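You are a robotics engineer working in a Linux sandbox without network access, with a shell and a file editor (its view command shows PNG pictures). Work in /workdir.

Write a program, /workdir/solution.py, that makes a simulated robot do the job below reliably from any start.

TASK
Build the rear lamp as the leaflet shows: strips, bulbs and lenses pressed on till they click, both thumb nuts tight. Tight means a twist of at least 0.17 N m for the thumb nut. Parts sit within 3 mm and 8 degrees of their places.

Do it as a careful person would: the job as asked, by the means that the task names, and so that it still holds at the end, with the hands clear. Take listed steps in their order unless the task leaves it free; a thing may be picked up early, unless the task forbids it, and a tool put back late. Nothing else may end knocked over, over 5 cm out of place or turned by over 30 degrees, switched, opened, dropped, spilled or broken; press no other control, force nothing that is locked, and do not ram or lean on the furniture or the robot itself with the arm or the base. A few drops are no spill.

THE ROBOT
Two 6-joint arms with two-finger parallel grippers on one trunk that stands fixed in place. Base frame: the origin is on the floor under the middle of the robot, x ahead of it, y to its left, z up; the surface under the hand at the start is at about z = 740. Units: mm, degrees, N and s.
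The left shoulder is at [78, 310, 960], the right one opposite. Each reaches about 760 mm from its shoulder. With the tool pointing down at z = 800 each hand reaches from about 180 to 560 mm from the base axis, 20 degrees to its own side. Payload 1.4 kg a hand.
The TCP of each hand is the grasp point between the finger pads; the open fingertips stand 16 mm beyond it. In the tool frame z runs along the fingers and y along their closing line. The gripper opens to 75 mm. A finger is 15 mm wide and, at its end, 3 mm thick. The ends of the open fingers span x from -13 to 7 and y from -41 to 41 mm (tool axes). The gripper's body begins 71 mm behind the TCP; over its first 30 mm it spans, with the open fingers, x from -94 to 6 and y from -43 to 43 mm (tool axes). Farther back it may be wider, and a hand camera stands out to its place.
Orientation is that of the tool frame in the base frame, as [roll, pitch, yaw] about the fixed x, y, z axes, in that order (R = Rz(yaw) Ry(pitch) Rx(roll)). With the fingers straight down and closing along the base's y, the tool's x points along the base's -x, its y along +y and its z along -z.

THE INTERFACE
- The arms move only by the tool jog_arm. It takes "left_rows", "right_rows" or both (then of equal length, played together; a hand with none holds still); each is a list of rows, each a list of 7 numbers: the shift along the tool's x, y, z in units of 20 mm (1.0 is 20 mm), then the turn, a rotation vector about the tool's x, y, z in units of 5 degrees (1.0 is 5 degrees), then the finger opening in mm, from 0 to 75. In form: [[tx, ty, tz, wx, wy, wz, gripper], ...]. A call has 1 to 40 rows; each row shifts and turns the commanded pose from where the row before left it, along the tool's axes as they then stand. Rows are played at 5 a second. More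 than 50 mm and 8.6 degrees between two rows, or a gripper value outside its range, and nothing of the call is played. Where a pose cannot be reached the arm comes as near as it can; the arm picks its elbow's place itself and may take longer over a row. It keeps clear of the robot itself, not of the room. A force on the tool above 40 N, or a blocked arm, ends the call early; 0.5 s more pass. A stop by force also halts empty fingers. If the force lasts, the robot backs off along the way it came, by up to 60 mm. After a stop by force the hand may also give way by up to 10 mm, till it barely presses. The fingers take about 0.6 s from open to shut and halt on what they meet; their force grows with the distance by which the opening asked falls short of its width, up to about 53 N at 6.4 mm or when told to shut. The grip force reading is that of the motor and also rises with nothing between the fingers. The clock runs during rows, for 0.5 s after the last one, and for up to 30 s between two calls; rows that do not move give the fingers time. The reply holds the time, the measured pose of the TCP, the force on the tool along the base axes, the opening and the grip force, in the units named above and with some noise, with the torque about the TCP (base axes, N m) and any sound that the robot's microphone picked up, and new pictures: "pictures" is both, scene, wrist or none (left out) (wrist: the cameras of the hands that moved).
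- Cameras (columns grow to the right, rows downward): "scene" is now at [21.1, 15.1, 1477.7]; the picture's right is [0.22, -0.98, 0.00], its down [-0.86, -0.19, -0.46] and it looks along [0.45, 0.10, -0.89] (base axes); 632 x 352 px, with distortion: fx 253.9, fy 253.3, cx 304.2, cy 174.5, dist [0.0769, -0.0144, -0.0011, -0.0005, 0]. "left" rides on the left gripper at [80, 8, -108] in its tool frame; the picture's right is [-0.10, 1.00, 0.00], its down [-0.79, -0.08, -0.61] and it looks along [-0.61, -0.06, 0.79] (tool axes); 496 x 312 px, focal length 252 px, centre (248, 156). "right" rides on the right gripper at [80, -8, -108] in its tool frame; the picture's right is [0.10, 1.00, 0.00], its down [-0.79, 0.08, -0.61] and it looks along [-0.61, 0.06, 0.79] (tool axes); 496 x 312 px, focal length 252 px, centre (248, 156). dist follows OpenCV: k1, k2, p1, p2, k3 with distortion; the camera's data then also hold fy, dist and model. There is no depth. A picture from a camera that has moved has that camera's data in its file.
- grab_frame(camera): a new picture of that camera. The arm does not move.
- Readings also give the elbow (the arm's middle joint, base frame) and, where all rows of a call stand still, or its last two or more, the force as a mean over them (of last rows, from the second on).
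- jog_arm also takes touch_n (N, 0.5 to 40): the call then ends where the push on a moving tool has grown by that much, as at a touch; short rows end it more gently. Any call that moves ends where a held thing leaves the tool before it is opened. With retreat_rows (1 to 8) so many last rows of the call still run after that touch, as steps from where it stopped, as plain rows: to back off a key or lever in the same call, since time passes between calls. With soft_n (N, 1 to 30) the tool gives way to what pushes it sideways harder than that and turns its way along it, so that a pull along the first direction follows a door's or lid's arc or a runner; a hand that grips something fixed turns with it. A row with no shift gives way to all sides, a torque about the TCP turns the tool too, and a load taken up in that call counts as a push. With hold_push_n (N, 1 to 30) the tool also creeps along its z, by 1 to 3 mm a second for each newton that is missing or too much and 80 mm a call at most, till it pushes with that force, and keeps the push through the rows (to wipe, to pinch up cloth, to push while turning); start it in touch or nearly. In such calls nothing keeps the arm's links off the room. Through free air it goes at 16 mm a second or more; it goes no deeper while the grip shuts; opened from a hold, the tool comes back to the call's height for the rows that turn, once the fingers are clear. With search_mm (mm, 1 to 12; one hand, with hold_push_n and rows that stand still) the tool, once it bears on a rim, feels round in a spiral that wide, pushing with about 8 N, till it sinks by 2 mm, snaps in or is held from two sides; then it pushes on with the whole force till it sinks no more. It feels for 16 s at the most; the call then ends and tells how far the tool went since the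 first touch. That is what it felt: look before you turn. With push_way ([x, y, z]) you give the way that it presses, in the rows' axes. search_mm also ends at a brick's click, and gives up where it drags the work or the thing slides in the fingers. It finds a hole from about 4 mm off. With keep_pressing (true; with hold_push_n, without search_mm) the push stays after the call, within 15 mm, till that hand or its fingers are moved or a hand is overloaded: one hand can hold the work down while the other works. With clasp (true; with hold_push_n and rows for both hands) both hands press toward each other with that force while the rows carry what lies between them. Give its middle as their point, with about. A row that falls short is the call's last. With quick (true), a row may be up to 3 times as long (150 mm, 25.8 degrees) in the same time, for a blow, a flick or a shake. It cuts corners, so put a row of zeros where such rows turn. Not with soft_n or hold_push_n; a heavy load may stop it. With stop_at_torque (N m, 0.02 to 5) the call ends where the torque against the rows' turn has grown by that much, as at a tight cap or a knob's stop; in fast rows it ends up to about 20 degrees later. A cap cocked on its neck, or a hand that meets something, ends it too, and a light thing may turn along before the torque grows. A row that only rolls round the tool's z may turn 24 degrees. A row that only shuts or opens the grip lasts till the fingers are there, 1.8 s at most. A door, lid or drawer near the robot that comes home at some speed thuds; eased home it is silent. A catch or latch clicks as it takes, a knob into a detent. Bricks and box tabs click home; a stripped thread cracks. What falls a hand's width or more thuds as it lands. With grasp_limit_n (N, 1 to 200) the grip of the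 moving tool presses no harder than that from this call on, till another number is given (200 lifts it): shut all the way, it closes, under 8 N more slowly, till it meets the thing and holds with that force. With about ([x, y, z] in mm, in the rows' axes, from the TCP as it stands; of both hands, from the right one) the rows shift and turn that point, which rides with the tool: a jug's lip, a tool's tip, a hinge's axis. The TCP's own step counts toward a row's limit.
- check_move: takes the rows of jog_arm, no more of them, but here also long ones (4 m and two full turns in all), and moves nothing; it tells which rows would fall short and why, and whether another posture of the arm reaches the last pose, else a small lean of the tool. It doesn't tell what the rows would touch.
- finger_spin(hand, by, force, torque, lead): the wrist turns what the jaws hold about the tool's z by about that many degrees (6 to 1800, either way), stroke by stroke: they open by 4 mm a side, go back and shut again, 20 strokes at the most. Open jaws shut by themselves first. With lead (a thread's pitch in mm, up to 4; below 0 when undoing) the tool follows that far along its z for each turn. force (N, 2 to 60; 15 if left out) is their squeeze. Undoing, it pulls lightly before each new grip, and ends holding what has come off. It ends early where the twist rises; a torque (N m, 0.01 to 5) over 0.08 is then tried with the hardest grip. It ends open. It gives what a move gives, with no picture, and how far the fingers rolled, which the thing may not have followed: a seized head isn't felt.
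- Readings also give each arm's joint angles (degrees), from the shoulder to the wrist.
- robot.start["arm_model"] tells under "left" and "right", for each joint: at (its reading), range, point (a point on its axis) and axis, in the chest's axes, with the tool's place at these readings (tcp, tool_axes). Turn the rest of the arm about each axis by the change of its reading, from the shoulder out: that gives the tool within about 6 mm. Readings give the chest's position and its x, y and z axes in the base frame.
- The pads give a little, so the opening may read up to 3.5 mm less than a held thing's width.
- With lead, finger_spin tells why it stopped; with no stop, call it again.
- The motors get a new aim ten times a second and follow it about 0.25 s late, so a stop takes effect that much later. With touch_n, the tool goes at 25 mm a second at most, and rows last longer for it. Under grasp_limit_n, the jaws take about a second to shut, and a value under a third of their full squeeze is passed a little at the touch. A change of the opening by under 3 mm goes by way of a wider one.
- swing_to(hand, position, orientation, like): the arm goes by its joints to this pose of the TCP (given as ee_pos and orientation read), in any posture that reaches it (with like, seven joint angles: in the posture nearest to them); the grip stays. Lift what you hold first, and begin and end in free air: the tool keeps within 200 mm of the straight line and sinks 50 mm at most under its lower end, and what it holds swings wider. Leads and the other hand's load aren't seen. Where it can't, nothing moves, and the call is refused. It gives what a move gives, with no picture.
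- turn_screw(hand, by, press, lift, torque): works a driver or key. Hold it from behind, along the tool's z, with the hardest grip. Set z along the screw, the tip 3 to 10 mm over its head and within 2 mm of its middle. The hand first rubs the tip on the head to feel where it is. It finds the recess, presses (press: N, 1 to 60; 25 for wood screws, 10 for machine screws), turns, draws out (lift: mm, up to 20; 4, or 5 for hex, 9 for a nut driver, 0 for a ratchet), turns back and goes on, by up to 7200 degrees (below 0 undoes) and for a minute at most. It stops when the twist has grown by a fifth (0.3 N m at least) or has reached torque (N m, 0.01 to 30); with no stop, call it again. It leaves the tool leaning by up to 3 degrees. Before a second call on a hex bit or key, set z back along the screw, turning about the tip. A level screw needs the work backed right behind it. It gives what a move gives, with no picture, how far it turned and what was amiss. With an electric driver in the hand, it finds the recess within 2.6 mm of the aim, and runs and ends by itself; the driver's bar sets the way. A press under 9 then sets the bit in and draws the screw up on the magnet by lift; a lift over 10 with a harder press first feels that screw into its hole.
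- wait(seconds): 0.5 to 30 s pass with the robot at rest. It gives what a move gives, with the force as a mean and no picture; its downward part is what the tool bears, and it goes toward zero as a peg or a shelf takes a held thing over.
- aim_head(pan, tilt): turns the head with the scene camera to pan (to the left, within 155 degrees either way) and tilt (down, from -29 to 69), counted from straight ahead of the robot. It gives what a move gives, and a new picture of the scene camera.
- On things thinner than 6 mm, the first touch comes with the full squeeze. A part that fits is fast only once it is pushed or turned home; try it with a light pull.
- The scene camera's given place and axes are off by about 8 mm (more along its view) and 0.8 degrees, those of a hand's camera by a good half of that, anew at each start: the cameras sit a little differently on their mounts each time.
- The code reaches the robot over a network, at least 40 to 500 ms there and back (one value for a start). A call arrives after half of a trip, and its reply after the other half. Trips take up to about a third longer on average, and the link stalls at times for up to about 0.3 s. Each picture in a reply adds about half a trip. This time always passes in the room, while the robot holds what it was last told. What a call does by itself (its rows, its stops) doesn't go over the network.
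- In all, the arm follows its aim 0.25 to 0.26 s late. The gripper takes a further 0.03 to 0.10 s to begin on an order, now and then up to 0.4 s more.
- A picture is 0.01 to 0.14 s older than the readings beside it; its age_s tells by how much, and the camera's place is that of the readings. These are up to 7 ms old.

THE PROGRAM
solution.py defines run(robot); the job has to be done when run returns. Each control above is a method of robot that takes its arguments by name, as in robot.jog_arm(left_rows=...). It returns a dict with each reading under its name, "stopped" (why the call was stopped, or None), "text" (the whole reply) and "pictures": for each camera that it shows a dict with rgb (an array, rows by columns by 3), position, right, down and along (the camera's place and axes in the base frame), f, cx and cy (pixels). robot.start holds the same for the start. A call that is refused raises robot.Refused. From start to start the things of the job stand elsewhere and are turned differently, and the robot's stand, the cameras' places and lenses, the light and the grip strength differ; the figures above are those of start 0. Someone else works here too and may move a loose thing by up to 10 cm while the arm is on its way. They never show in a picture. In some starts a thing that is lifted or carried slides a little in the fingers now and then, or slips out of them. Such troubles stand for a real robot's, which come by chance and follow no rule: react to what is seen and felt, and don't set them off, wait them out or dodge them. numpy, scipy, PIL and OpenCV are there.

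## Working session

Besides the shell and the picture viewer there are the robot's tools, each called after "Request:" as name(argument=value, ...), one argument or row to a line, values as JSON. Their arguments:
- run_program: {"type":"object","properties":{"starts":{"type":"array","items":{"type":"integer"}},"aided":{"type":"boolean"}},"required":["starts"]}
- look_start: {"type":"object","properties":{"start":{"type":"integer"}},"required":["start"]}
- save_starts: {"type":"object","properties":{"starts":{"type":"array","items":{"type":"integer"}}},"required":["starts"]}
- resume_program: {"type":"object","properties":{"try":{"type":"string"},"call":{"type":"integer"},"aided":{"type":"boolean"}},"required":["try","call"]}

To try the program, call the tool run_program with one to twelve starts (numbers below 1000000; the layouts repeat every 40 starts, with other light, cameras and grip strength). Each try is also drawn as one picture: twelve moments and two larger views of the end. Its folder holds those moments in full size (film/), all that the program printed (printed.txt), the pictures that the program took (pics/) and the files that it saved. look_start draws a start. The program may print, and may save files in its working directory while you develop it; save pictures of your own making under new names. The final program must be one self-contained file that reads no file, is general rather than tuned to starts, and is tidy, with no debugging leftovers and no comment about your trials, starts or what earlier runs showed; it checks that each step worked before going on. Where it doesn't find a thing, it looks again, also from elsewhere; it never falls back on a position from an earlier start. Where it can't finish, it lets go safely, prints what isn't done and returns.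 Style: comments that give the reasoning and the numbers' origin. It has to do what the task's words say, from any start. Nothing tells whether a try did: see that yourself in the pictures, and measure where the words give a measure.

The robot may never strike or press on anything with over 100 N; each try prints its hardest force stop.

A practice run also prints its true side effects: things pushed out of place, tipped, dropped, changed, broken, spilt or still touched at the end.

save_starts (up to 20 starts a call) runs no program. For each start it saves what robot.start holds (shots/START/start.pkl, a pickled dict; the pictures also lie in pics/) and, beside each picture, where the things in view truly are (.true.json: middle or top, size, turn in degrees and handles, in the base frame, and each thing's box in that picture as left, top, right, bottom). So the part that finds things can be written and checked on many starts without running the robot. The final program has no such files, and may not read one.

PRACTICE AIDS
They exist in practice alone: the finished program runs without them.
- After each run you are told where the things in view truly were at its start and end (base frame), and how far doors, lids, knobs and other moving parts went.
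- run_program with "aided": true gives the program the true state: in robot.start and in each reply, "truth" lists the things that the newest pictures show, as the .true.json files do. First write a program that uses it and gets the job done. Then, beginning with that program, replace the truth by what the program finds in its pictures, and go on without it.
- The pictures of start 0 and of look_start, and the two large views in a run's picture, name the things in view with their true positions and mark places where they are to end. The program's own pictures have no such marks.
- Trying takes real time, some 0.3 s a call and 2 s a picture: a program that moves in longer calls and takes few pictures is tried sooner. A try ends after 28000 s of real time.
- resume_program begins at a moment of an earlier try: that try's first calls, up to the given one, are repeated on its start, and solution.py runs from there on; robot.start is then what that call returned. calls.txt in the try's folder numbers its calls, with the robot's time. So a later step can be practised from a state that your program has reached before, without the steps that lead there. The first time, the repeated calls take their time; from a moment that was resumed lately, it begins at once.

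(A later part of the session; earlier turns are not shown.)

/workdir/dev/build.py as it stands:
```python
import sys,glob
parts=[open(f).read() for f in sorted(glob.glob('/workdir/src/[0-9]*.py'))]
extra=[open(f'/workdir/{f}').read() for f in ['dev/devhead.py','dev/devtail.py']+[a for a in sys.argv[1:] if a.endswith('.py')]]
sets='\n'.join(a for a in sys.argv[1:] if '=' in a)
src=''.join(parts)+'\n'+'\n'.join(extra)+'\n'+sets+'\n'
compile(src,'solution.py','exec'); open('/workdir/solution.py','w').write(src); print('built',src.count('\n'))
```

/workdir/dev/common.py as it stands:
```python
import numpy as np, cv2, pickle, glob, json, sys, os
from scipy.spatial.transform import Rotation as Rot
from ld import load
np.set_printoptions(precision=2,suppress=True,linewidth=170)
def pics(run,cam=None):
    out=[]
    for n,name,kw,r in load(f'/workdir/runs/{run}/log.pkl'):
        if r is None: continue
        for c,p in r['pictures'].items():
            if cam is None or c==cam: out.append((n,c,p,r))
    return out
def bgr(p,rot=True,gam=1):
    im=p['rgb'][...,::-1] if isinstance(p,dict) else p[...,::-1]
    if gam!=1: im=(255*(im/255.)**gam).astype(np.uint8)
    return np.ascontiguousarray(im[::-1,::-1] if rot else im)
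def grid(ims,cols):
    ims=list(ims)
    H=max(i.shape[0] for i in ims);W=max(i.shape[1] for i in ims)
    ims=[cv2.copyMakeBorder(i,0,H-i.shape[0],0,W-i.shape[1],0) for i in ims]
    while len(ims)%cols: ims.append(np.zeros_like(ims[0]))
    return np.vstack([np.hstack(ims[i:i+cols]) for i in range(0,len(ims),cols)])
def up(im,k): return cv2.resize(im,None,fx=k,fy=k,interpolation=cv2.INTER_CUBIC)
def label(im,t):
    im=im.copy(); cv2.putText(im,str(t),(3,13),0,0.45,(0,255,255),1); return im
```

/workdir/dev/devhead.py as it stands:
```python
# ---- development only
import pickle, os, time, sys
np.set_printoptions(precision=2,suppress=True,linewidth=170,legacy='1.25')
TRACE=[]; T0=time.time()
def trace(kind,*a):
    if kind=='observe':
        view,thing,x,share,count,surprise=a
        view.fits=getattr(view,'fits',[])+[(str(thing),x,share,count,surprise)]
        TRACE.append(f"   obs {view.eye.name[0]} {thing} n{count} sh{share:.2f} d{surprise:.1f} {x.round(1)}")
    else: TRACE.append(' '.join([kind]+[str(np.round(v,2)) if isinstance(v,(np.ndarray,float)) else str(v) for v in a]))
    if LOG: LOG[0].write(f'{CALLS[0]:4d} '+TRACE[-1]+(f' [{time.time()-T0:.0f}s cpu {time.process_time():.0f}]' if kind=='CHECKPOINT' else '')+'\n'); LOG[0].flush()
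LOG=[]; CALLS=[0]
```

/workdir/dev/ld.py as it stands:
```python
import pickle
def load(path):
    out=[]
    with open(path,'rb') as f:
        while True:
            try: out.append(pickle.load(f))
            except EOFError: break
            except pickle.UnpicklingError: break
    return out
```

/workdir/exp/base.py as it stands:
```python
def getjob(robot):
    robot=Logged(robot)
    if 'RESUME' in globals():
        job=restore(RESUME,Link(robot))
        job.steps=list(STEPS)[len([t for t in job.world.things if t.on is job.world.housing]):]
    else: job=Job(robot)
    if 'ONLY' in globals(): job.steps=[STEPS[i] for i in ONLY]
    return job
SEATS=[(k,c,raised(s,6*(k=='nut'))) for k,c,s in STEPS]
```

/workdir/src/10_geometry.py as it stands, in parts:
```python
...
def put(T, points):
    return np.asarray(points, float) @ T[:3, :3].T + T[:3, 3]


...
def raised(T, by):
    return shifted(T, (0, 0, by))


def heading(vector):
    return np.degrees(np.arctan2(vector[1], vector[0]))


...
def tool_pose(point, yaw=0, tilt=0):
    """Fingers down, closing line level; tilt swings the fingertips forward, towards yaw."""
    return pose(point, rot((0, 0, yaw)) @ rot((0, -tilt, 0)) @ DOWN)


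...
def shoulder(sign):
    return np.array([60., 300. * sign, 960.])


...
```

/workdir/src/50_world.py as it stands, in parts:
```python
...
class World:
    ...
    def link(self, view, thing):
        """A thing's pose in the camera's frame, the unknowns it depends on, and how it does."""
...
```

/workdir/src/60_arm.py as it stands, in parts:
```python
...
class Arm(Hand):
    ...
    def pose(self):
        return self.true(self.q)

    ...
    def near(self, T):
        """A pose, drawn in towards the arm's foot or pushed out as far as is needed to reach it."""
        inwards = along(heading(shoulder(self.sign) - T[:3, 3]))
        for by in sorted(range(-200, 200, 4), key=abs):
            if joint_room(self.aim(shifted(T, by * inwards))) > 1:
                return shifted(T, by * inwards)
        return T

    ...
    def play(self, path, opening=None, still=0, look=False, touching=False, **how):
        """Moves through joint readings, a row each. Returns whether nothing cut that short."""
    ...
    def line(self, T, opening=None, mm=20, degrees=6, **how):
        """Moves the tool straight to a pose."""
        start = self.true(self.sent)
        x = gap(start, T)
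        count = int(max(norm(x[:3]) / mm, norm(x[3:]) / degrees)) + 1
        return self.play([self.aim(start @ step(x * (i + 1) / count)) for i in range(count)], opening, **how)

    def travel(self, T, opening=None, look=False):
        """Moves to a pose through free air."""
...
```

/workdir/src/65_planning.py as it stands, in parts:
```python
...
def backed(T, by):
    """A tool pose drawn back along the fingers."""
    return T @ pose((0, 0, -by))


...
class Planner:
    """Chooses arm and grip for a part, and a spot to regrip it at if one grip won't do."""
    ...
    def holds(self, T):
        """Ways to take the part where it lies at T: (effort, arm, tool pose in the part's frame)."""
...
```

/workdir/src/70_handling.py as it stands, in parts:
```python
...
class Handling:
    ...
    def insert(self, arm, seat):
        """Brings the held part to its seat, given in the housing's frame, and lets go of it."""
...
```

View /workdir/runs/027_start0/film.png

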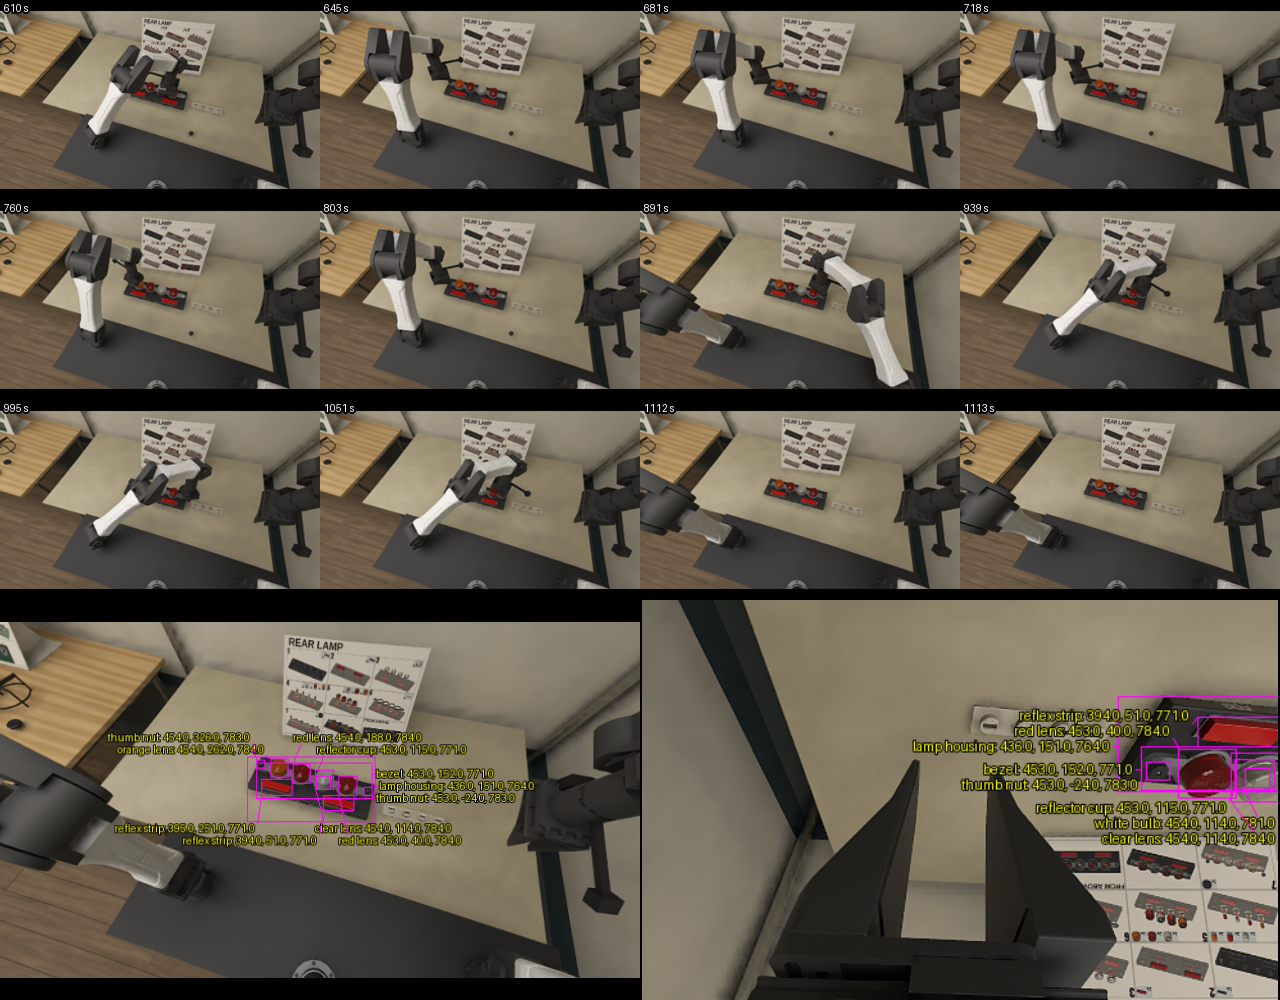

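```bash
cd /workdir; cat > /tmp/a.py <<'E'
import sys; sys.path.insert(0,'/workdir/dev')
from common import load
import glob
for run in ('024','026','027'):
    d=glob.glob(f'/workdir/runs/{run}_*')[0]
    print('==',run)
    for n,name,kw,r in load(d+'/log.pkl'):
        heard=[l for l in r['text'].split('\n') if 'heard' in l]
        if heard: print(n,heard)
        tr=r.get('truth') or []
        if r['pictures'] and tr:
            s=' | '.join(f"{t['name'][:6]} {t['centre']}" for t in tr if any(k in t['name'] for k in('lens','bezel','nut')) and t['centre'][2]>760)
            print(n,s[:400])
E
python /tmp/a.py | cut -c1-330; grep -h "heard" runs/023_start0/trace.txt | cut -c1-150 | head -30
```

```text
== 024
0 orange [453.0, 262.0, 784.0] | red le [453.0, 188.0, 784.0] | clear  [453.0, 114.0, 784.0] | red le [453.0, 40.0, 785.0]
289 orange [453.0, 262.0, 784.0] | clear  [453.0, 114.0, 784.0] | red le [453.0, 40.0, 785.0]
290 orange [453.0, 262.0, 784.0] | red le [453.0, 40.0, 785.0]
295 bezel [450.0, 149.0, 830.0] | orange [453.0, 262.0, 784.0] | red le [453.0, 188.0, 784.0] | clear  [453.0, 114.0, 784.0] | red le [453.0, 40.0, 785.0]
296 bezel [452.0, 149.0, 814.0] | orange [453.0, 262.0, 784.0] | red le [453.0, 188.0, 784.0] | clear  [453.0, 114.0, 784.0] | red le [453.0, 40.0, 785.0]
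307 ['heard: snap']
311 bezel [453.0, 152.0, 772.0] | orange [453.0, 262.0, 784.0] | red le [453.0, 188.0, 784.0] | clear  [453.0, 114.0, 784.0] | red le [453.0, 40.0, 784.0]
== 026
0 bezel [453.0, 152.0, 772.0] | orange [453.0, 262.0, 784.0] | red le [453.0, 188.0, 784.0] | clear  [453.0, 114.0, 784.0] | red le [453.0, 40.0, 784.0] | thumb  [453.0, 326.0, 789.0]
330 bezel [453.0, 152.0, 772.0] | orange [453.0, 262.0, 784.0] | red le [453.0, 188.0, 784.0] | clear  [453.0, 114.0, 784.0] | red le [453.0, 40.0, 784.0] | thumb  [453.0, 326.0, 789.0]
334 bezel [453.0, 152.0, 772.0] | orange [453.0, 262.0, 784.0] | red le [453.0, 188.0, 784.0] | clear  [453.0, 114.0, 784.0] | red le [453.0, 40.0, 784.0] | thumb  [453.0, 326.0, 788.0]
338 bezel [453.0, 152.0, 772.0] | orange [453.0, 262.0, 784.0] | red le [453.0, 188.0, 784.0] | clear  [453.0, 114.0, 784.0] | red le [453.0, 40.0, 784.0] | thumb  [453.0, 326.0, 788.0]
342 bezel [453.0, 152.0, 772.0] | orange [453.0, 262.0, 784.0] | red le [453.0, 188.0, 784.0] | clear  [453.0, 114.0, 784.0] | red le [453.0, 40.0, 784.0] | thumb  [453.0, 326.0, 787.0]
346 bezel [453.0, 152.0, 772.0] | orange [453.0, 262.0, 784.0] | red le [453.0, 188.0, 784.0] | clear  [453.0, 114.0, 784.0] | red le [453.0, 40.0, 784.0] | thumb  [453.0, 326.0, 787.0]
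350 bezel [453.0, 152.0, 772.0] | orange [453.0, 262.0, 784.0] | red le [453.0, 188.0, 784.0] | clear  [453.0, 114.0, 784.0] | red le [453.0, 40.0, 784.0] | thumb  [453.0, 326.0, 786.0]
354 bezel [453.0, 152.0, 772.0] | orange [453.0, 262.0, 784.0] | red le [453.0, 188.0, 784.0] | clear  [453.0, 114.0, 784.0] | red le [453.0, 40.0, 784.0] | thumb  [453.0, 326.0, 786.0]
358 bezel [453.0, 152.0, 772.0] | orange [453.0, 262.0, 784.0] | red le [453.0, 188.0, 784.0] | clear  [453.0, 114.0, 784.0] | red le [453.0, 40.0, 784.0] | thumb  [453.0, 326.0, 785.0]
362 bezel [453.0, 152.0, 772.0] | orange [453.0, 262.0, 784.0] | red le [453.0, 188.0, 784.0] | clear  [453.0, 114.0, 784.0] | red le [453.0, 40.0, 784.0] | thumb  [453.0, 326.0, 784.0]
366 bezel [453.0, 152.0, 772.0] | orange [453.0, 262.0, 784.0] | red le [453.0, 188.0, 784.0] | clear  [453.0, 114.0, 784.0] | red le [453.0, 40.0, 784.0] | thumb  [453.0, 326.0, 784.0]
370 bezel [453.0, 152.0, 772.0] | orange [453.0, 262.0, 784.0] | red le [453.0, 188.0, 784.0] | clear  [453.0, 114.0, 784.0] | red le [453.0, 40.0, 784.0] | thumb  [453.0, 326.0, 783.0]
372 bezel [453.0, 152.0, 772.0] | orange [453.0, 262.0, 784.0] | red le [453.0, 188.0, 784.0] | clear  [453.0, 114.0, 784.0] | red le [453.0, 40.0, 784.0] | thumb  [453.0, 326.0, 783.0]
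374 bezel [453.0, 152.0, 772.0] | orange [453.0, 262.0, 784.0] | red le [453.0, 188.0, 784.0] | clear  [453.0, 114.0, 784.0] | red le [453.0, 40.0, 784.0] | thumb  [453.0, 326.0, 783.0]
375 bezel [453.0, 152.0, 772.0] | orange [453.0, 262.0, 784.0] | red le [453.0, 188.0, 784.0] | clear  [453.0, 114.0, 784.0] | red le [453.0, 40.0, 784.0] | thumb  [453.0, 326.0, 783.0]
376 bezel [453.0, 152.0, 772.0] | orange [454.0, 262.0, 784.0] | red le [453.0, 188.0, 784.0] | clear  [453.0, 114.0, 784.0] | red le [453.0, 40.0, 784.0] | thumb  [454.0, 326.0, 783.0]
377 bezel [453.0, 152.0, 772.0] | orange [454.0, 262.0, 784.0] | red le [454.0, 188.0, 784.0] | clear  [453.0, 114.0, 784.0] | red le [453.0, 40.0, 784.0] | thumb  [454.0, 326.0, 783.0]
378 bezel [453.0, 152.0, 772.0] | orange [454.0, 262.0, 784.0] | red le [454.0, 188.0, 784.0] | clear  [453.0, 114.0, 784.0] | red le [453.0, 40.0, 784.0] | thumb  [454.0, 326.0, 783.0]
379 bezel [453.0, 152.0, 772.0] | orange [454.0, 262.0, 784.0] | red le [454.0, 188.0, 784.0] | clear  [453.0, 114.0, 784.0] | red le [453.0, 40.0, 784.0] | thumb  [454.0, 326.0, 783.0]
380 bezel [453.0, 152.0, 772.0] | orange [454.0, 262.0, 784.0] | red le [454.0, 188.0, 784.0] | clear  [454.0, 114.0, 784.0] | red le [453.0, 40.0, 784.0] | thumb  [454.0, 326.0, 783.0]
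381 bezel [453.0, 152.0, 772.0] | orange [454.0, 262.0, 784.0] | red le [454.0, 188.0, 784.0] | clear  [454.0, 114.0, 784.0] | red le [453.0, 40.0, 784.0] | thumb  [454.0, 326.0, 784.0]
382 bezel [453.0, 152.0, 772.0] | orange [454.0, 263.0, 784.0] | red le [454.0, 189.0, 784.0] | clear  [454.0, 115.0, 784.0] | red le [453.0, 41.0, 784.0] | thumb  [454.0, 327.0, 783.0]
383 bezel [454.0, 152.0, 772.0] | orange [455.0, 262.0, 784.0] | red le [454.0, 188.0, 784.0] | clear  [454.0, 114.0, 784.0] | red le [454.0, 40.0, 784.0] | thumb  [455.0, 326.0, 783.0]
384 bezel [454.0, 152.0, 772.0] | orange [456.0, 263.0, 784.0] | red le [455.0, 189.0, 784.0] | clear  [454.0, 115.0, 784.0] | red le [454.0, 41.0, 784.0] | thumb  [456.0, 327.0, 783.0]
385 bezel [455.0, 152.0, 772.0] | orange [456.0, 263.0, 784.0] | red le [455.0, 189.0, 784.0] | clear  [455.0, 115.0, 784.0] | red le [454.0, 41.0, 784.0] | thumb  [457.0, 327.0, 783.0]
386 bezel [455.0, 152.0, 772.0] | orange [457.0, 263.0, 784.0] | red le [456.0, 189.0, 784.0] | clear  [455.0, 115.0, 784.0] | red le [454.0, 41.0, 784.0] | thumb  [458.0, 327.0, 784.0]
387 bezel [456.0, 152.0, 772.0] | orange [458.0, 262.0, 784.0] | red le [457.0, 188.0, 784.0] | clear  [456.0, 114.0, 784.0] | red le [454.0, 40.0, 784.0] | thumb  [459.0, 326.0, 784.0]
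388 bezel [456.0, 152.0, 772.0] | orange [458.0, 262.0, 784.0] | red le [457.0, 188.0, 784.0] | clear  [456.0, 115.0, 784.0] | red le [454.0, 41.0, 784.0] | thumb  [459.0, 326.0, 783.0]
389 bezel [456.0, 152.0, 772.0] | orange [458.0, 263.0, 784.0] | red le [457.0, 189.0, 784.0] | clear  [456.0, 115.0, 784.0] | red le [454.0, 41.0, 784.0] | thumb  [459.0, 327.0, 783.0]
390 bezel [457.0, 152.0, 772.0] | orange [459.0, 262.0, 784.0] | red le [458.0, 188.0, 784.0] | clear  [456.0, 114.0, 784.0] | red le [455.0, 40.0, 784.0] | thumb  [461.0, 326.0, 784.0]
391 ['heard: pop']
391 bezel [457.0, 152.0, 772.0] | orange [460.0, 262.0, 784.0] | red le [458.0, 188.0, 784.0] | clear  [457.0, 114.0, 784.0] | red le [455.0, 40.0, 784.0] | thumb  [462.0, 326.0, 783.0]
== 027
0 bezel [453.0, 152.0, 772.0] | orange [453.0, 262.0, 784.0] | red le [453.0, 188.0, 784.0] | clear  [453.0, 114.0, 784.0] | red le [453.0, 40.0, 784.0]
312 bezel [453.0, 152.0, 772.0] | orange [453.0, 262.0, 784.0] | red le [453.0, 188.0, 784.0] | clear  [453.0, 114.0, 784.0] | red le [453.0, 40.0, 784.0]
313 bezel [453.0, 152.0, 772.0] | orange [453.0, 262.0, 784.0] | red le [453.0, 188.0, 784.0] | clear  [453.0, 114.0, 784.0] | red le [453.0, 40.0, 784.0]
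318 bezel [453.0, 152.0, 772.0] | orange [453.0, 262.0, 784.0] | red le [453.0, 188.0, 784.0] | clear  [453.0, 114.0, 784.0] | red le [453.0, 40.0, 784.0] | thumb  [453.0, 326.0, 833.0]
319 bezel [453.0, 152.0, 772.0] | orange [453.0, 262.0, 784.0] | red le [453.0, 188.0, 784.0] | clear  [453.0, 114.0, 784.0] | red le [453.0, 40.0, 784.0] | thumb  [454.0, 326.0, 805.0]
327 bezel [453.0, 152.0, 772.0] | orange [453.0, 262.0, 784.0] | red le [453.0, 188.0, 784.0] | clear  [453.0, 114.0, 784.0] | red le [453.0, 40.0, 784.0] | thumb  [453.0, 326.0, 789.0]
328 bezel [453.0, 152.0, 772.0] | orange [453.0, 262.0, 784.0] | red le [453.0, 188.0, 784.0] | clear  [453.0, 114.0, 784.0] | red le [453.0, 40.0, 784.0] | thumb  [453.0, 326.0, 789.0]
389 ['heard: pop']
404 bezel [453.0, 152.0, 772.0] | orange [454.0, 262.0, 784.0] | red le [454.0, 188.0, 784.0] | clear  [453.0, 114.0, 784.0] | red le [453.0, 40.0, 784.0] | thumb  [454.0, 326.0, 783.0]
406 bezel [453.0, 152.0, 772.0] | orange [454.0, 262.0, 784.0] | red le [454.0, 188.0, 784.0] | clear  [453.0, 114.0, 784.0] | red le [453.0, 40.0, 784.0] | thumb  [454.0, 326.0, 783.0]
407 bezel [453.0, 152.0, 772.0] | orange [454.0, 262.0, 784.0] | red le [454.0, 188.0, 784.0] | clear  [453.0, 114.0, 784.0] | red le [453.0, 40.0, 784.0] | thumb  [454.0, 326.0, 783.0]
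412 bezel [453.0, 152.0, 772.0] | orange [454.0, 262.0, 784.0] | red le [454.0, 188.0, 784.0] | clear  [453.0, 114.0, 784.0] | red le [453.0, 40.0, 784.0] | thumb  [454.0, 326.0, 783.0] | thumb  [450.0, -26.0, 833.0]
413 bezel [453.0, 152.0, 772.0] | orange [454.0, 262.0, 784.0] | red le [454.0, 188.0, 784.0] | clear  [453.0, 114.0, 784.0] | red le [453.0, 40.0, 784.0] | thumb  [454.0, 326.0, 783.0] | thumb  [453.0, -24.0, 802.0]
422 bezel [453.0, 152.0, 772.0] | orange [454.0, 262.0, 784.0] | red le [454.0, 188.0, 784.0] | clear  [453.0, 114.0, 784.0] | red le [453.0, 40.0, 784.0] | thumb  [454.0, 326.0, 783.0] | thumb  [453.0, -24.0, 789.0]
424 bezel [453.0, 152.0, 772.0] | orange [454.0, 262.0, 784.0] | red le [454.0, 188.0, 784.0] | clear  [453.0, 114.0, 784.0] | red le [453.0, 40.0, 784.0] | thumb  [453.0, -24.0, 789.0]
463 ['heard: pop, pop, pop']
464 ['heard: snap']
466 ['heard: pop']
484 ['heard: snap']
485 ['heard: pop']
487 ['heard: snap, snap']
488 ['heard: pop, pop']
496 bezel [453.0, 152.0, 771.0] | orange [454.0, 262.0, 784.0] | red le [454.0, 188.0, 784.0] | clear  [454.0, 114.0, 784.0] | red le [453.0, 40.0, 784.0] | thumb  [454.0, 326.0, 783.0] | thumb  [453.0, -24.0, 783.0]
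  61 jog_arm r 5  t=140.5 p=[393.6, 47.8, 786.4] F=[2.42, 3.35, 4.29] Mz=-0.04 o=23.0 g=52.8 heard: snap
 157 jog_arm l 5  t=330.5 p=[456.3, 261.0, 797.1] F=[0.62, 0.66, 8.79] Mz=0.0 o=16.5 g=38.9 heard: snap
 174 jog_arm l 3 {'hold_push_n': 12, 'search_mm': 4} t=364.8 p=[457.0, 184.4, 795.4] F=[-0.65, 2.1, 8.3] Mz=-0.04 o=16.7 g=36.3 the left tool went sin
 192 jog_arm l 5  t=397.4 p=[455.9, 116.1, 795.0] F=[-3.17, 1.33, 5.87] Mz=0.03 o=16.7 g=36.4 heard: snap
 211 jog_arm r 5  t=435.2 p=[452.0, 34.8, 796.5] F=[-0.96, -1.0, 3.88] Mz=0.0 o=16.5 g=38.0 heard: snap
 230 jog_arm l 5  t=469.3 p=[454.0, 262.6, 802.2] F=[1.48, -0.58, 4.02] Mz=0.01 o=51.7 g=41.4 heard: snap
 248 jog_arm l 5  t=500.4 p=[449.5, 189.4, 796.1] F=[0.57, -0.3, -0.3] Mz=0.0 o=51.9 g=42.1 heard: snap
 266 jog_arm l 5  t=534.2 p=[455.2, 114.4, 801.8] F=[-0.09, -0.22, 3.35] Mz=0.02 o=51.7 g=41.6 heard: snap
 284 jog_arm l 5  t=568.1 p=[457.5, 39.0, 802.4] F=[-0.55, 0.43, 1.48] Mz=-0.04 o=51.7 g=41.4 heard: snap
```

```bash
cd /workdir; ls v | head -80; ls dev
```

```text
a.png
b.png
c.png
cu_bezel.png
cu_bulb.png
cu_cup.png
cu_lens.png
cu_nut.png
cu_strip.png
o.txt
s0.png
sc0.png
sc16.png
sc24.png
sc32.png
sc8.png
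arm0.py
ba.pkl
ba.py
ba2.pkl
ba2.py
base0.py
build.py
bundle.py
cal1.py
cal6.pkl
common.py
cu.py
cu2.py
devhead.py
devtail.py
ed.py
fing.py
fing0.pkl
fing1.pkl
fing2.py
geo0.py
hM.pkl
hM2.pkl
kin0.py
layouts.pkl
ld.py
logwrap.py
map.py
mock.py
mont.py
obs6.pkl
off.py
ortho.py
reach.py
replay.py
sol.py
t1.py
t10.py
t11.py
t12.py
t13.py
t14.py
t15.py
t16.py
t17.py
t18.py
t18h.py
t19.py
t2.py
t20.py
t21.py
t22.py
t23.py
t24.py
t25.py
t26.py
t27.py
t28.py
t29.py
t3.py
t30.py
t31.py
t32.py
t33.py
t34.py
t35.py
t36.py
t37.py
t38.py
t39.py
t4.py
t40.py
t41.py
t42.py
t43.py
t44.py
t45.py
t46.py
t47.py
t5.py
t6.py
t7.py
t8.py
t9.py
```

```bash
cd /workdir; grep -n "snap\|pop\|click" runs/02[0-6]*/trace.txt | sed 's/F=.*g=[0-9.]*//' | cut -c1-260; sed -n '/^ 277 /,$p' runs/023_start0/trace.txt | cut -c1-190; sed -n '/^ 296 /,$p' runs/024_start0/trace.txt | cut -c1-190
```

```text
runs/022_start0/trace.txt:20:  70 jog_arm r 15  t=164.9 p=[413.4, 40.6, 793.8]  heard: snap
runs/023_start0/trace.txt:36:  61 jog_arm r 5  t=140.5 p=[393.6, 47.8, 786.4]  heard: snap
runs/023_start0/trace.txt:260: 157 jog_arm l 5  t=330.5 p=[456.3, 261.0, 797.1]  heard: snap
runs/023_start0/trace.txt:302: 174 jog_arm l 3 {'hold_push_n': 12, 'search_mm': 4} t=364.8 p=[457.0, 184.4, 795.4]  the left tool went since the first touch: [-0.6, -2.8, -9.4] heard: snap stopped in row 3 (left hand): it sank and bears again, or is held from 
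runs/023_start0/trace.txt:346: 192 jog_arm l 5  t=397.4 p=[455.9, 116.1, 795.0]  heard: snap
runs/023_start0/trace.txt:389: 211 jog_arm r 5  t=435.2 p=[452.0, 34.8, 796.5]  heard: snap
runs/023_start0/trace.txt:434: 230 jog_arm l 5  t=469.3 p=[454.0, 262.6, 802.2]  heard: snap
runs/023_start0/trace.txt:474: 248 jog_arm l 5  t=500.4 p=[449.5, 189.4, 796.1]  heard: snap
runs/023_start0/trace.txt:514: 266 jog_arm l 5  t=534.2 p=[455.2, 114.4, 801.8]  heard: snap
runs/023_start0/trace.txt:554: 284 jog_arm l 5  t=568.1 p=[457.5, 39.0, 802.4]  heard: snap
runs/024_start0/trace.txt:42: 307 jog_arm l 5  t=606.1 p=[457.5, 112.0, 786.3]  heard: snap
runs/026_start0/trace.txt:109: 391 jog_arm l 4  t=841.3 p=[455.2, 320.6, 796.7]  heard: pop
 277 jog_arm l 23  t=556.4 p=[453.6, 38.9, 844.7] F=[0.3, 0.0, 0.9] Mz=0.02 o=51.7 g=41.9
 277    obs l housing n44 sh0.97 d0.7 [ 0.3  0.4  0.1  0.  -0.1  0. ]
 277    obs l red lens n74 sh0.70 d1.0 [ 0.1 -0.1  1.2  0.4 -0.6  0.5]
 278 jog_arm l 4  t=558.0 p=[455.7, 40.6, 823.6] F=[0.6, -0.9, -0.2] Mz=0.06 o=51.7 g=41.2
 278    obs l housing n51 sh0.99 d1.3 [ 0.1 -0.2  0.5 -0.  -0.1  0.1]
 278    obs l red lens n74 sh0.68 d0.6 [ 0.   0.   0.   0.3 -0.3 -0. ]
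 278 CHECKPOINT red lens over [491s cpu 21]
 278 COMPARE red lens [ 0.91 -0.28  0.39] 0.0
 279 jog_arm l 4  t=559.7 p=[457.1, 39.7, 821.4] F=[-3.27, 1.83, -0.17] Mz=0.0 o=51.7 g=41.8
 280 jog_arm l 5  t=561.4 p=[456.7, 40.1, 817.1] F=[0.9, -0.49, 0.36] Mz=0.02 o=51.7 g=42.1
 280 lower 15 [-0.66 -0.23 14.89  0.16 -0.03 -0.14] 0.36
 281 jog_arm l 5  t=563.0 p=[456.7, 39.7, 813.2] F=[0.45, -0.2, 0.59] Mz=0.05 o=51.7 g=41.8
 281 lower 11 [-0.33 -0.38 10.99  0.15 -0.03 -0.14] 0.59
 282 jog_arm l 5  t=564.7 p=[458.0, 39.1, 808.4] F=[-3.31, 2.45, -0.09] Mz=0.0 o=51.7 g=41.8
 282 lower 7 [ 0.4   0.66  6.16  0.1   0.18 -0.12] -0.09
 283 jog_arm l 5  t=566.4 p=[458.0, 39.3, 805.6] F=[-0.03, 0.15, 0.76] Mz=0.01 o=51.7 g=41.7
 283 lower 3 [ 0.17  0.68  3.37  0.1   0.18 -0.12] 0.76
 284 jog_arm l 5  t=568.1 p=[457.5, 39.0, 802.4] F=[-0.55, 0.43, 1.48] Mz=-0.04 o=51.7 g=41.4 heard: snap
 284 lower -1 [ 0.37 -0.01  0.2  -0.05  0.06 -0.05] 1.48
 285 jog_arm l 2  t=569.2 p=[457.4, 38.7, 802.7] F=[-1.1, 0.8, 0.1] Mz=0.0 o=51.7 g=41.6
 286 jog_arm l 3  t=570.7 p=[457.6, 39.3, 802.5] F=[-0.13, -0.21, 0.27] Mz=0.0 o=59.7 g=0.1
 287 jog_arm l 3  t=572.0 p=[454.9, 41.3, 823.4] F=[2.9, -1.8, -1.5] Mz=-0.01 o=59.7 g=0.0
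 288 jog_arm l 3  t=573.2 p=[450.5, 43.3, 852.6] F=[0.1, 1.1, -1.3] Mz=0.0 o=59.7 g=0.0
 288    obs l housing n54 sh0.99 d1.8 [ 1.   0.4  0.5  0.1 -0.1 -0.2]
 288    obs l red lens n74 sh0.73 d1.6 [ 0.8  0.3  0.1  0.1  0.  -0. ]
 288 CHECKPOINT red lens on [507s cpu 21]
 296 jog_arm l 3  t=587.7 p=[456.9, 111.1, 828.9] F=[-0.7, 1.1, -0.7] Mz=-0.02 o=62.1 g=53.2
 296    obs l housing n36 sh0.60 d1.1 [ 0.3  0.8  0.1  0.2 -0.   0.1]
 296    obs l bezel n168 sh0.92 d0.3 [ 0.  -0.   0.1 -0.  -0.  -0. ]
 296 CHECKPOINT bezel over [433s cpu 1]
 296 COMPARE bezel [-1.41 -0.33  0.2 ] 0.07
 297 jog_arm l 4  t=589.3 p=[457.1, 110.9, 825.7] F=[-0.39, -0.01, 0.33] Mz=0.02 o=62.1 g=53.1
 298 jog_arm l 5  t=591.0 p=[458.5, 111.9, 821.3] F=[-1.13, 0.38, 0.36] Mz=0.03 o=62.1 g=52.8
 298 lower 35 [ 0.57 -0.56 34.97  0.4   0.17  0.21] 0.36
 299 jog_arm l 5  t=592.7 p=[457.4, 111.8, 816.5] F=[1.03, -0.59, -0.47] Mz=0.01 o=62.1 g=53.0
 299 lower 31 [ 0.52  0.55 30.19  0.4   0.17  0.11] -0.47
 300 jog_arm l 5  t=594.4 p=[458.1, 110.8, 812.2] F=[-2.56, 1.98, -0.1] Mz=-0.01 o=62.1 g=52.5
 300 lower 27 [-0.45 -0.11 25.89  0.4   0.17  0.11] -0.1
 301 jog_arm l 5  t=596.0 p=[457.9, 111.8, 808.8] F=[0.77, -0.79, -0.11] Mz=-0.03 o=62.1 g=53.1
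 301 lower 23 [ 0.58  0.11 22.5   0.3   0.18  0.11] -0.11
 302 jog_arm l 5  t=597.7 p=[458.4, 111.2, 805.2] F=[-1.32, 0.53, -0.1] Mz=0.0 o=62.1 g=52.9
 302 lower 19 [ 0.02 -0.32 18.9   0.4   0.17  0.11] -0.1
 303 jog_arm l 5  t=599.4 p=[458.5, 111.0, 801.1] F=[-0.45, 0.34, 0.55] Mz=-0.02 o=62.1 g=52.9
 303 lower 15 [-0.15 -0.4  14.81  0.3   0.18  0.11] 0.55
 304 jog_arm l 5  t=601.1 p=[457.9, 111.6, 796.5] F=[0.82, -0.55, -0.06] Mz=0.04 o=62.1 g=53.0
 304 lower 11 [ 0.49  0.27 10.23  0.3   0.18  0.11] -0.06
 305 jog_arm l 5  t=602.7 p=[458.8, 111.4, 793.0] F=[-2.5, 1.42, -0.32] Mz=0.02 o=62.1 g=53.2
 305 lower 7 [ 0.32 -0.57  6.73  0.4   0.17  0.11] -0.32
 306 jog_arm l 5  t=604.4 p=[458.0, 111.5, 788.9] F=[0.7, -0.73, -0.26] Mz=0.04 o=62.1 g=52.9
 306 lower 3 [0.45 0.26 2.65 0.3  0.18 0.11] -0.26
 307 jog_arm l 5  t=606.1 p=[457.5, 112.0, 786.3] F=[1.07, -0.39, 1.41] Mz=-0.02 o=62.1 g=53.6 heard: snap
 307 lower -1 [ 1.08  0.76  0.24  0.37 -0.13  0.02] 1.41
 308 jog_arm l 2  t=607.2 p=[457.9, 112.9, 786.6] F=[2.6, -3.2, 1.1] Mz=0.03 o=62.1 g=53.1
 309 jog_arm l 3  t=608.6 p=[457.8, 112.9, 786.6] F=[0.48, -0.42, -0.15] Mz=0.02 o=72.0 g=0.0
 310 jog_arm l 2  t=609.7 p=[457.9, 114.8, 795.5] F=[-0.5, -0.2, -1.6] Mz=0.02 o=72.0 g=0.1
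 311 jog_arm l 4  t=611.2 p=[458.1, 113.7, 836.6] F=[5.1, -2.5, -0.3] Mz=-0.03 o=72.0 g=0.1
 311    obs l housing n57 sh0.78 d1.1 [-0.1 -0.4  0.4 -0.1  0.  -0.1]
 311    obs l bezel n26 sh0.92 d0.7 [ 0.3  0.1  0.3  0.  -0.  -0.1]
 311 CHECKPOINT bezel on [468s cpu 1]
```

```bash
cd /workdir; cat > /tmp/a.py <<'E'
import sys; sys.path.insert(0,'/workdir/dev')
from common import load
import glob
d=glob.glob(f'/workdir/runs/026_*')[0]
L=list(load(d+'/log.pkl'))
for t in L[-1][3]['truth'][:16]: print(t)
for n,name,kw,r in L:
    tr=r.get('truth') or []
    if n>=360:
        nut=[t for t in tr if 'nut' in t['name'] and t['centre'][2]>760]; H=[t for t in tr if 'housing' in t['name']]
        print(n,len(kw.get('left_rows',[])),{k:v for k,v in kw.items() if 'rows' not in k},r['left_orientation'][2],r['left_wrist_torque'][2],r['left_opening'],[(t['yaw'],t['centre'][2]) for t in nut] if r['pictures'] else '',[t['yaw'] for t in H] if r['pictures'] else '')
E
python /tmp/a.py | cut -c1-260
```

```text
{'name': 'lamp housing', 'centre': [439.0, 152.0, 764.0], 'size': [390.0, 124.0, 49.0], 'yaw': -91.0, 'tilt': 0, 'foot_top_z': [740.0, 789.0]}
{'name': 'reflector cup', 'centre': [456.0, 115.0, 771.0], 'size': [43.0, 43.0, 15.0], 'yaw': -55.0, 'tilt': 0, 'foot_top_z': [764.0, 779.0]}
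{'name': 'bezel', 'centre': [457.0, 152.0, 772.0], 'size': [376.0, 63.0, 9.0], 'yaw': 89.0, 'tilt': 0, 'foot_top_z': [767.0, 776.0]}
{'name': 'orange lens', 'centre': [460.0, 262.0, 784.0], 'size': [57.0, 57.0, 40.0], 'yaw': -177.0, 'tilt': 0, 'foot_top_z': [764.0, 804.0]}
{'name': 'red lens', 'centre': [458.0, 188.0, 784.0], 'size': [57.0, 57.0, 40.0], 'yaw': 150.0, 'tilt': 0, 'foot_top_z': [764.0, 804.0]}
{'name': 'white bulb', 'centre': [457.0, 114.0, 781.0], 'size': [18.0, 18.0, 34.0], 'yaw': 90.0, 'tilt': 0, 'foot_top_z': [764.0, 798.0]}
{'name': 'clear lens', 'centre': [457.0, 114.0, 784.0], 'size': [57.0, 57.0, 40.0], 'yaw': 71.0, 'tilt': 0, 'foot_top_z': [764.0, 804.0]}
{'name': 'red lens', 'centre': [455.0, 40.0, 784.0], 'size': [57.0, 57.0, 40.0], 'yaw': 105.0, 'tilt': 0, 'foot_top_z': [764.0, 804.0]}
{'name': 'thumb nut', 'centre': [462.0, 326.0, 783.0], 'size': [23.0, 23.0, 15.0], 'yaw': 88.0, 'tilt': 0, 'foot_top_z': [776.0, 791.0]}
{'name': 'reflex strip', 'centre': [401.0, 253.0, 771.0], 'size': [90.0, 24.0, 14.0], 'yaw': 88.0, 'tilt': 0, 'foot_top_z': [764.0, 778.0]}
{'name': 'thumb nut', 'centre': [249.0, -111.0, 747.0], 'size': [23.0, 23.0, 15.0], 'yaw': 52.0, 'tilt': 0, 'foot_top_z': [740.0, 755.0]}
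{'name': 'reflex strip', 'centre': [396.0, 53.0, 771.0], 'size': [90.0, 24.0, 14.0], 'yaw': 88.0, 'tilt': 0, 'foot_top_z': [764.0, 778.0]}
{'name': 'leaflet', 'centre': [742.0, 118.0, 873.0], 'size': [420.0, 193.0, 265.0], 'yaw': -84.0, 'tilt': 0, 'foot_top_z': [740.0, 1005.0]}
360 25 {} -81.9 -0.02 31.2  
361 2 {'grasp_limit_n': 15} -81.9 0.02 23.4  
362 26 {'pictures': 'wrist', 'stop_at_torque': 0.08} 78.5 0.0 23.2 [(134.0, 784.0)] [-90.0]
363 2 {} 78.2 0.01 31.2  
364 25 {} -82.0 -0.04 31.2  
365 2 {'grasp_limit_n': 15} -81.8 -0.01 23.0  
366 26 {'pictures': 'wrist', 'stop_at_torque': 0.08} 78.7 0.04 23.0 [(-65.0, 784.0)] [-90.0]
367 2 {} 78.4 0.04 31.0  
368 25 {} -81.8 -0.05 31.0  
369 2 {'grasp_limit_n': 15} -81.9 0.02 23.2  
370 26 {'pictures': 'wrist', 'stop_at_torque': 0.08} 110.2 -0.16 23.2 [(127.0, 783.0)] [-90.0]
371 3 {} 110.5 -0.04 31.2  
372 22 {'pictures': 'wrist'} -81.5 -0.02 31.2 [(127.0, 783.0)] [-90.0]
373 3 {'grasp_limit_n': 50} -81.5 -0.04 22.6  
374 4 {'pictures': 'wrist'} -81.5 -0.04 22.6 [(127.0, 783.0)] [-90.0]
375 4 {'pictures': 'wrist'} -83.7 -0.01 22.6 [(125.0, 783.0)] [-90.0]
376 4 {'pictures': 'wrist'} -86.8 0.08 22.4 [(122.0, 783.0)] [-90.0]
377 4 {'pictures': 'wrist'} -89.9 0.15 22.4 [(119.0, 783.0)] [-90.0]
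378 4 {'pictures': 'wrist'} -92.3 0.1 22.4 [(117.0, 783.0)] [-90.0]
379 4 {'pictures': 'wrist'} -95.3 0.14 22.4 [(115.0, 783.0)] [-90.0]
380 4 {'pictures': 'wrist'} -98.1 0.16 22.4 [(112.0, 783.0)] [-90.0]
381 4 {'pictures': 'wrist'} -100.9 0.23 22.4 [(110.0, 784.0)] [-90.0]
382 4 {'pictures': 'wrist'} -103.9 0.2 22.4 [(108.0, 783.0)] [-90.0]
383 4 {'pictures': 'wrist'} -106.6 0.23 22.4 [(106.0, 783.0)] [-90.0]
384 4 {'pictures': 'wrist'} -109.4 0.26 22.4 [(104.0, 783.0)] [-90.0]
385 4 {'pictures': 'wrist'} -112.3 0.24 22.4 [(101.0, 783.0)] [-91.0]
386 4 {'pictures': 'wrist'} -115.1 0.32 22.2 [(100.0, 784.0)] [-91.0]
387 4 {'pictures': 'wrist'} -118.2 0.34 22.2 [(97.0, 784.0)] [-91.0]
388 4 {'pictures': 'wrist'} -120.8 0.3 22.2 [(95.0, 783.0)] [-91.0]
389 4 {'pictures': 'wrist'} -123.3 0.39 22.2 [(93.0, 783.0)] [-91.0]
390 4 {'pictures': 'wrist'} -126.3 0.4 22.2 [(90.0, 784.0)] [-91.0]
391 4 {'pictures': 'wrist'} -129.1 0.55 22.2 [(88.0, 783.0)] [-91.0]
```

```bash
cd /workdir; ls runs/00[1-4]*/pics | head -60; ls runs | head -12
```

```text
runs/002_start1/pics:
000_left.json
000_left.png
000_right.json
000_right.png
000_scene.json
000_scene.png

runs/004_start0/pics:
000_left.json
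000_left.png
000_right.json
000_right.png
000_scene.json
000_scene.png
001_left.json
001_left.png
002_left.json
002_left.png
003_left.json
003_left.png
005_left.json
005_left.png
006_left.json
006_left.png
007_left.json
007_left.png
010_left.json
010_left.png
011_left.json
011_left.png
014_left.json
014_left.png
017_left.json
017_left.png
019_left.json
019_left.png
022_left.json
022_left.png
025_right.json
025_right.png
027_right.json
027_right.png
028_right.json
028_right.png
030_right.json
030_right.png
032_scene.json
032_scene.png
002_start1
004_start0
005_start0
005_start40
005_start80
006_start41
006_start43
006_start44
006_start47
006_start55
006_start64
007_start0
```

```bash
cd /workdir; python - <<'E'
import cv2,glob,numpy as np
fs=sorted(glob.glob('runs/004_start0/pics/0*_left.png'))[1:13]
ims=[cv2.resize(cv2.imread(f),(330,208)) for f in fs]
for im,f in zip(ims,fs): cv2.putText(im,f[-12:-4],(4,14),0,.5,(0,255,0),1)
cv2.imwrite('v/a.png',np.vstack([np.hstack(ims[i:i+4]) for i in (0,4,8)]))
E
```

```text
(no output)
```

View /workdir/v/a.png

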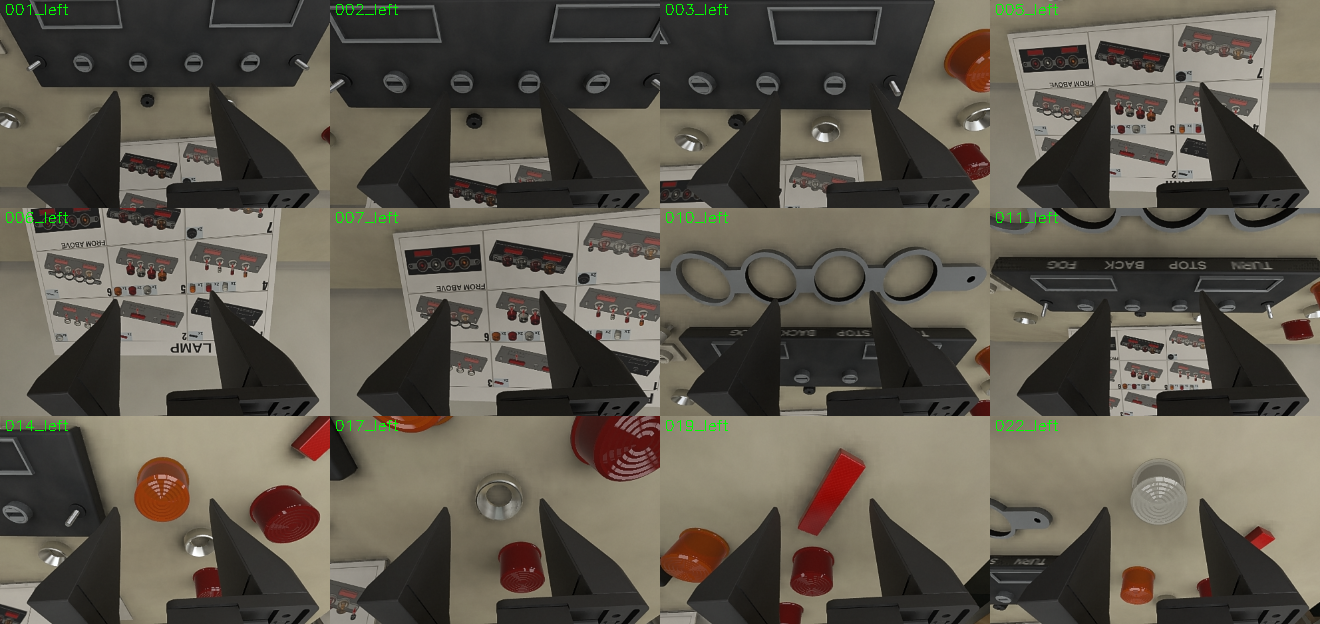

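```bash
cd /workdir; cat > exp/e1.py <<'E'
def run(robot):
    job=getjob(robot); world=job.world; arm=job.arms[0]
    bezel=[t for t in world.things if t.kind=='bezel'][0]
    def tr(tag):
        r=job.link.reply; t=r.get('truth') or []
        trace('T',tag,[(x['name'][:5],x['centre'][2],x['foot_top_z']) for x in t if 'lens' in x['name'] or 'bezel' in x['name']])
    hold=Planner(world,[arm],bezel).holds(bezel.pose)[0][2]
    arm.travel(arm.near(backed(bezel.pose@hold,50)),75)
    arm.line(bezel.pose@hold,mm=8,still=2)
    arm.play([],0,still=2,grasp_limit_n=50)
    T=arm.pose
    for h in (1,2,3,4,6,8,10,13,16,12,8,5,3,2,1,0,-1,-2,-4,-8,-12,-16,0):
        arm.line(raised(T,h),still=3,touching=True,look=True); tr(h)
    arm.play([],75,still=3)
    arm.line(raised(T,60),still=1); arm.play([],0,still=2)
    for lens in [t for t in world.things if t.kind=='lens'][::3]:
        top=tool_pose(put(lens.pose,(0,0,40+16)),heading(lens.pose[:3,3]-shoulder(1)))
        arm.line(raised(top,20))
        for h in (2,-2,-6,-10,-14,-18,-10,0,20):
            arm.line(raised(top,h),mm=2,still=3,touching=True,look=True); tr(('lens',h))
E
python dev/build.py exp/base.py exp/e1.py "RESUME='/workdir/runs/024_start0/ck_311.pkl'"
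```

```text
built 2163
```

Request:
resume_program(
  try="024_start0",
  call=311,
  aided=true,
)

```text
start 0: the program ran to its end; ended at 704 s after 49 calls; force stops 0; side effects: none; picture: runs/028_start0/film.png
truly, at the start (base frame, mm): lamp housing middle [435.0, 150.0, 764.0], turned -90.0 degrees; reflector cup middle [550.0, 251.0, 747.0], turned -39.0 degrees; reflector cup middle [522.0, 471.0, 747.0], turned 138.0 degrees; reflector cup middle [577.0, -154.0, 747.0], turned -86.0 degrees; reflector cup middle [578.0, 25.0, 747.0], turned 146.0 degrees; bezel middle [299.0, 129.0, 744.0], turned 91.0 degrees; orange bulb middle [336.0, -102.0, 757.0], turned 132.0 degrees; orange lens middle [431.0, 419.0, 760.0], turned -159.0 degrees; red bulb middle [556.0, -266.0, 757.0], turned -157.0 degrees; red lens middle [618.0, 500.0, 760.0], turned -163.0 degrees; white bulb middle [375.0, -73.0, 757.0], turned 111.0 degrees; clear lens middle [252.0, 453.0, 760.0], turned 125.0 degrees; red bulb middle [379.0, -198.0, 757.0], turned -54.0 degrees; red lens middle [463.0, 556.0, 760.0], turned 178.0 degrees; thumb nut middle [533.0, 118.0, 747.0], turned 91.0 degrees; reflex strip middle [357.0, 574.0, 747.0], turned 152.0 degrees
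truly, at the end (base frame, mm): lamp housing middle [435.0, 151.0, 764.0], turned -90.0 degrees; reflector cup middle [453.0, 114.0, 771.0], turned -54.0 degrees; bezel middle [453.0, 151.0, 772.0], turned 90.0 degrees; orange lens middle [453.0, 262.0, 784.0], turned -175.0 degrees; red lens middle [453.0, 188.0, 784.0], turned 152.0 degrees; white bulb middle [453.0, 114.0, 781.0], turned 91.0 degrees; clear lens middle [453.0, 114.0, 784.0], turned 72.0 degrees; red lens middle [453.0, 40.0, 784.0], turned 106.0 degrees; thumb nut middle [533.0, 118.0, 747.0], turned 91.0 degrees; reflex strip middle [394.0, 251.0, 771.0], turned 90.0 degrees; thumb nut middle [249.0, -111.0, 747.0], turned 52.0 degrees; reflex strip middle [394.0, 51.0, 771.0], turned 90.0 degrees; leaflet middle [742.0, 118.0, 873.0], turned -84.0 degrees
```

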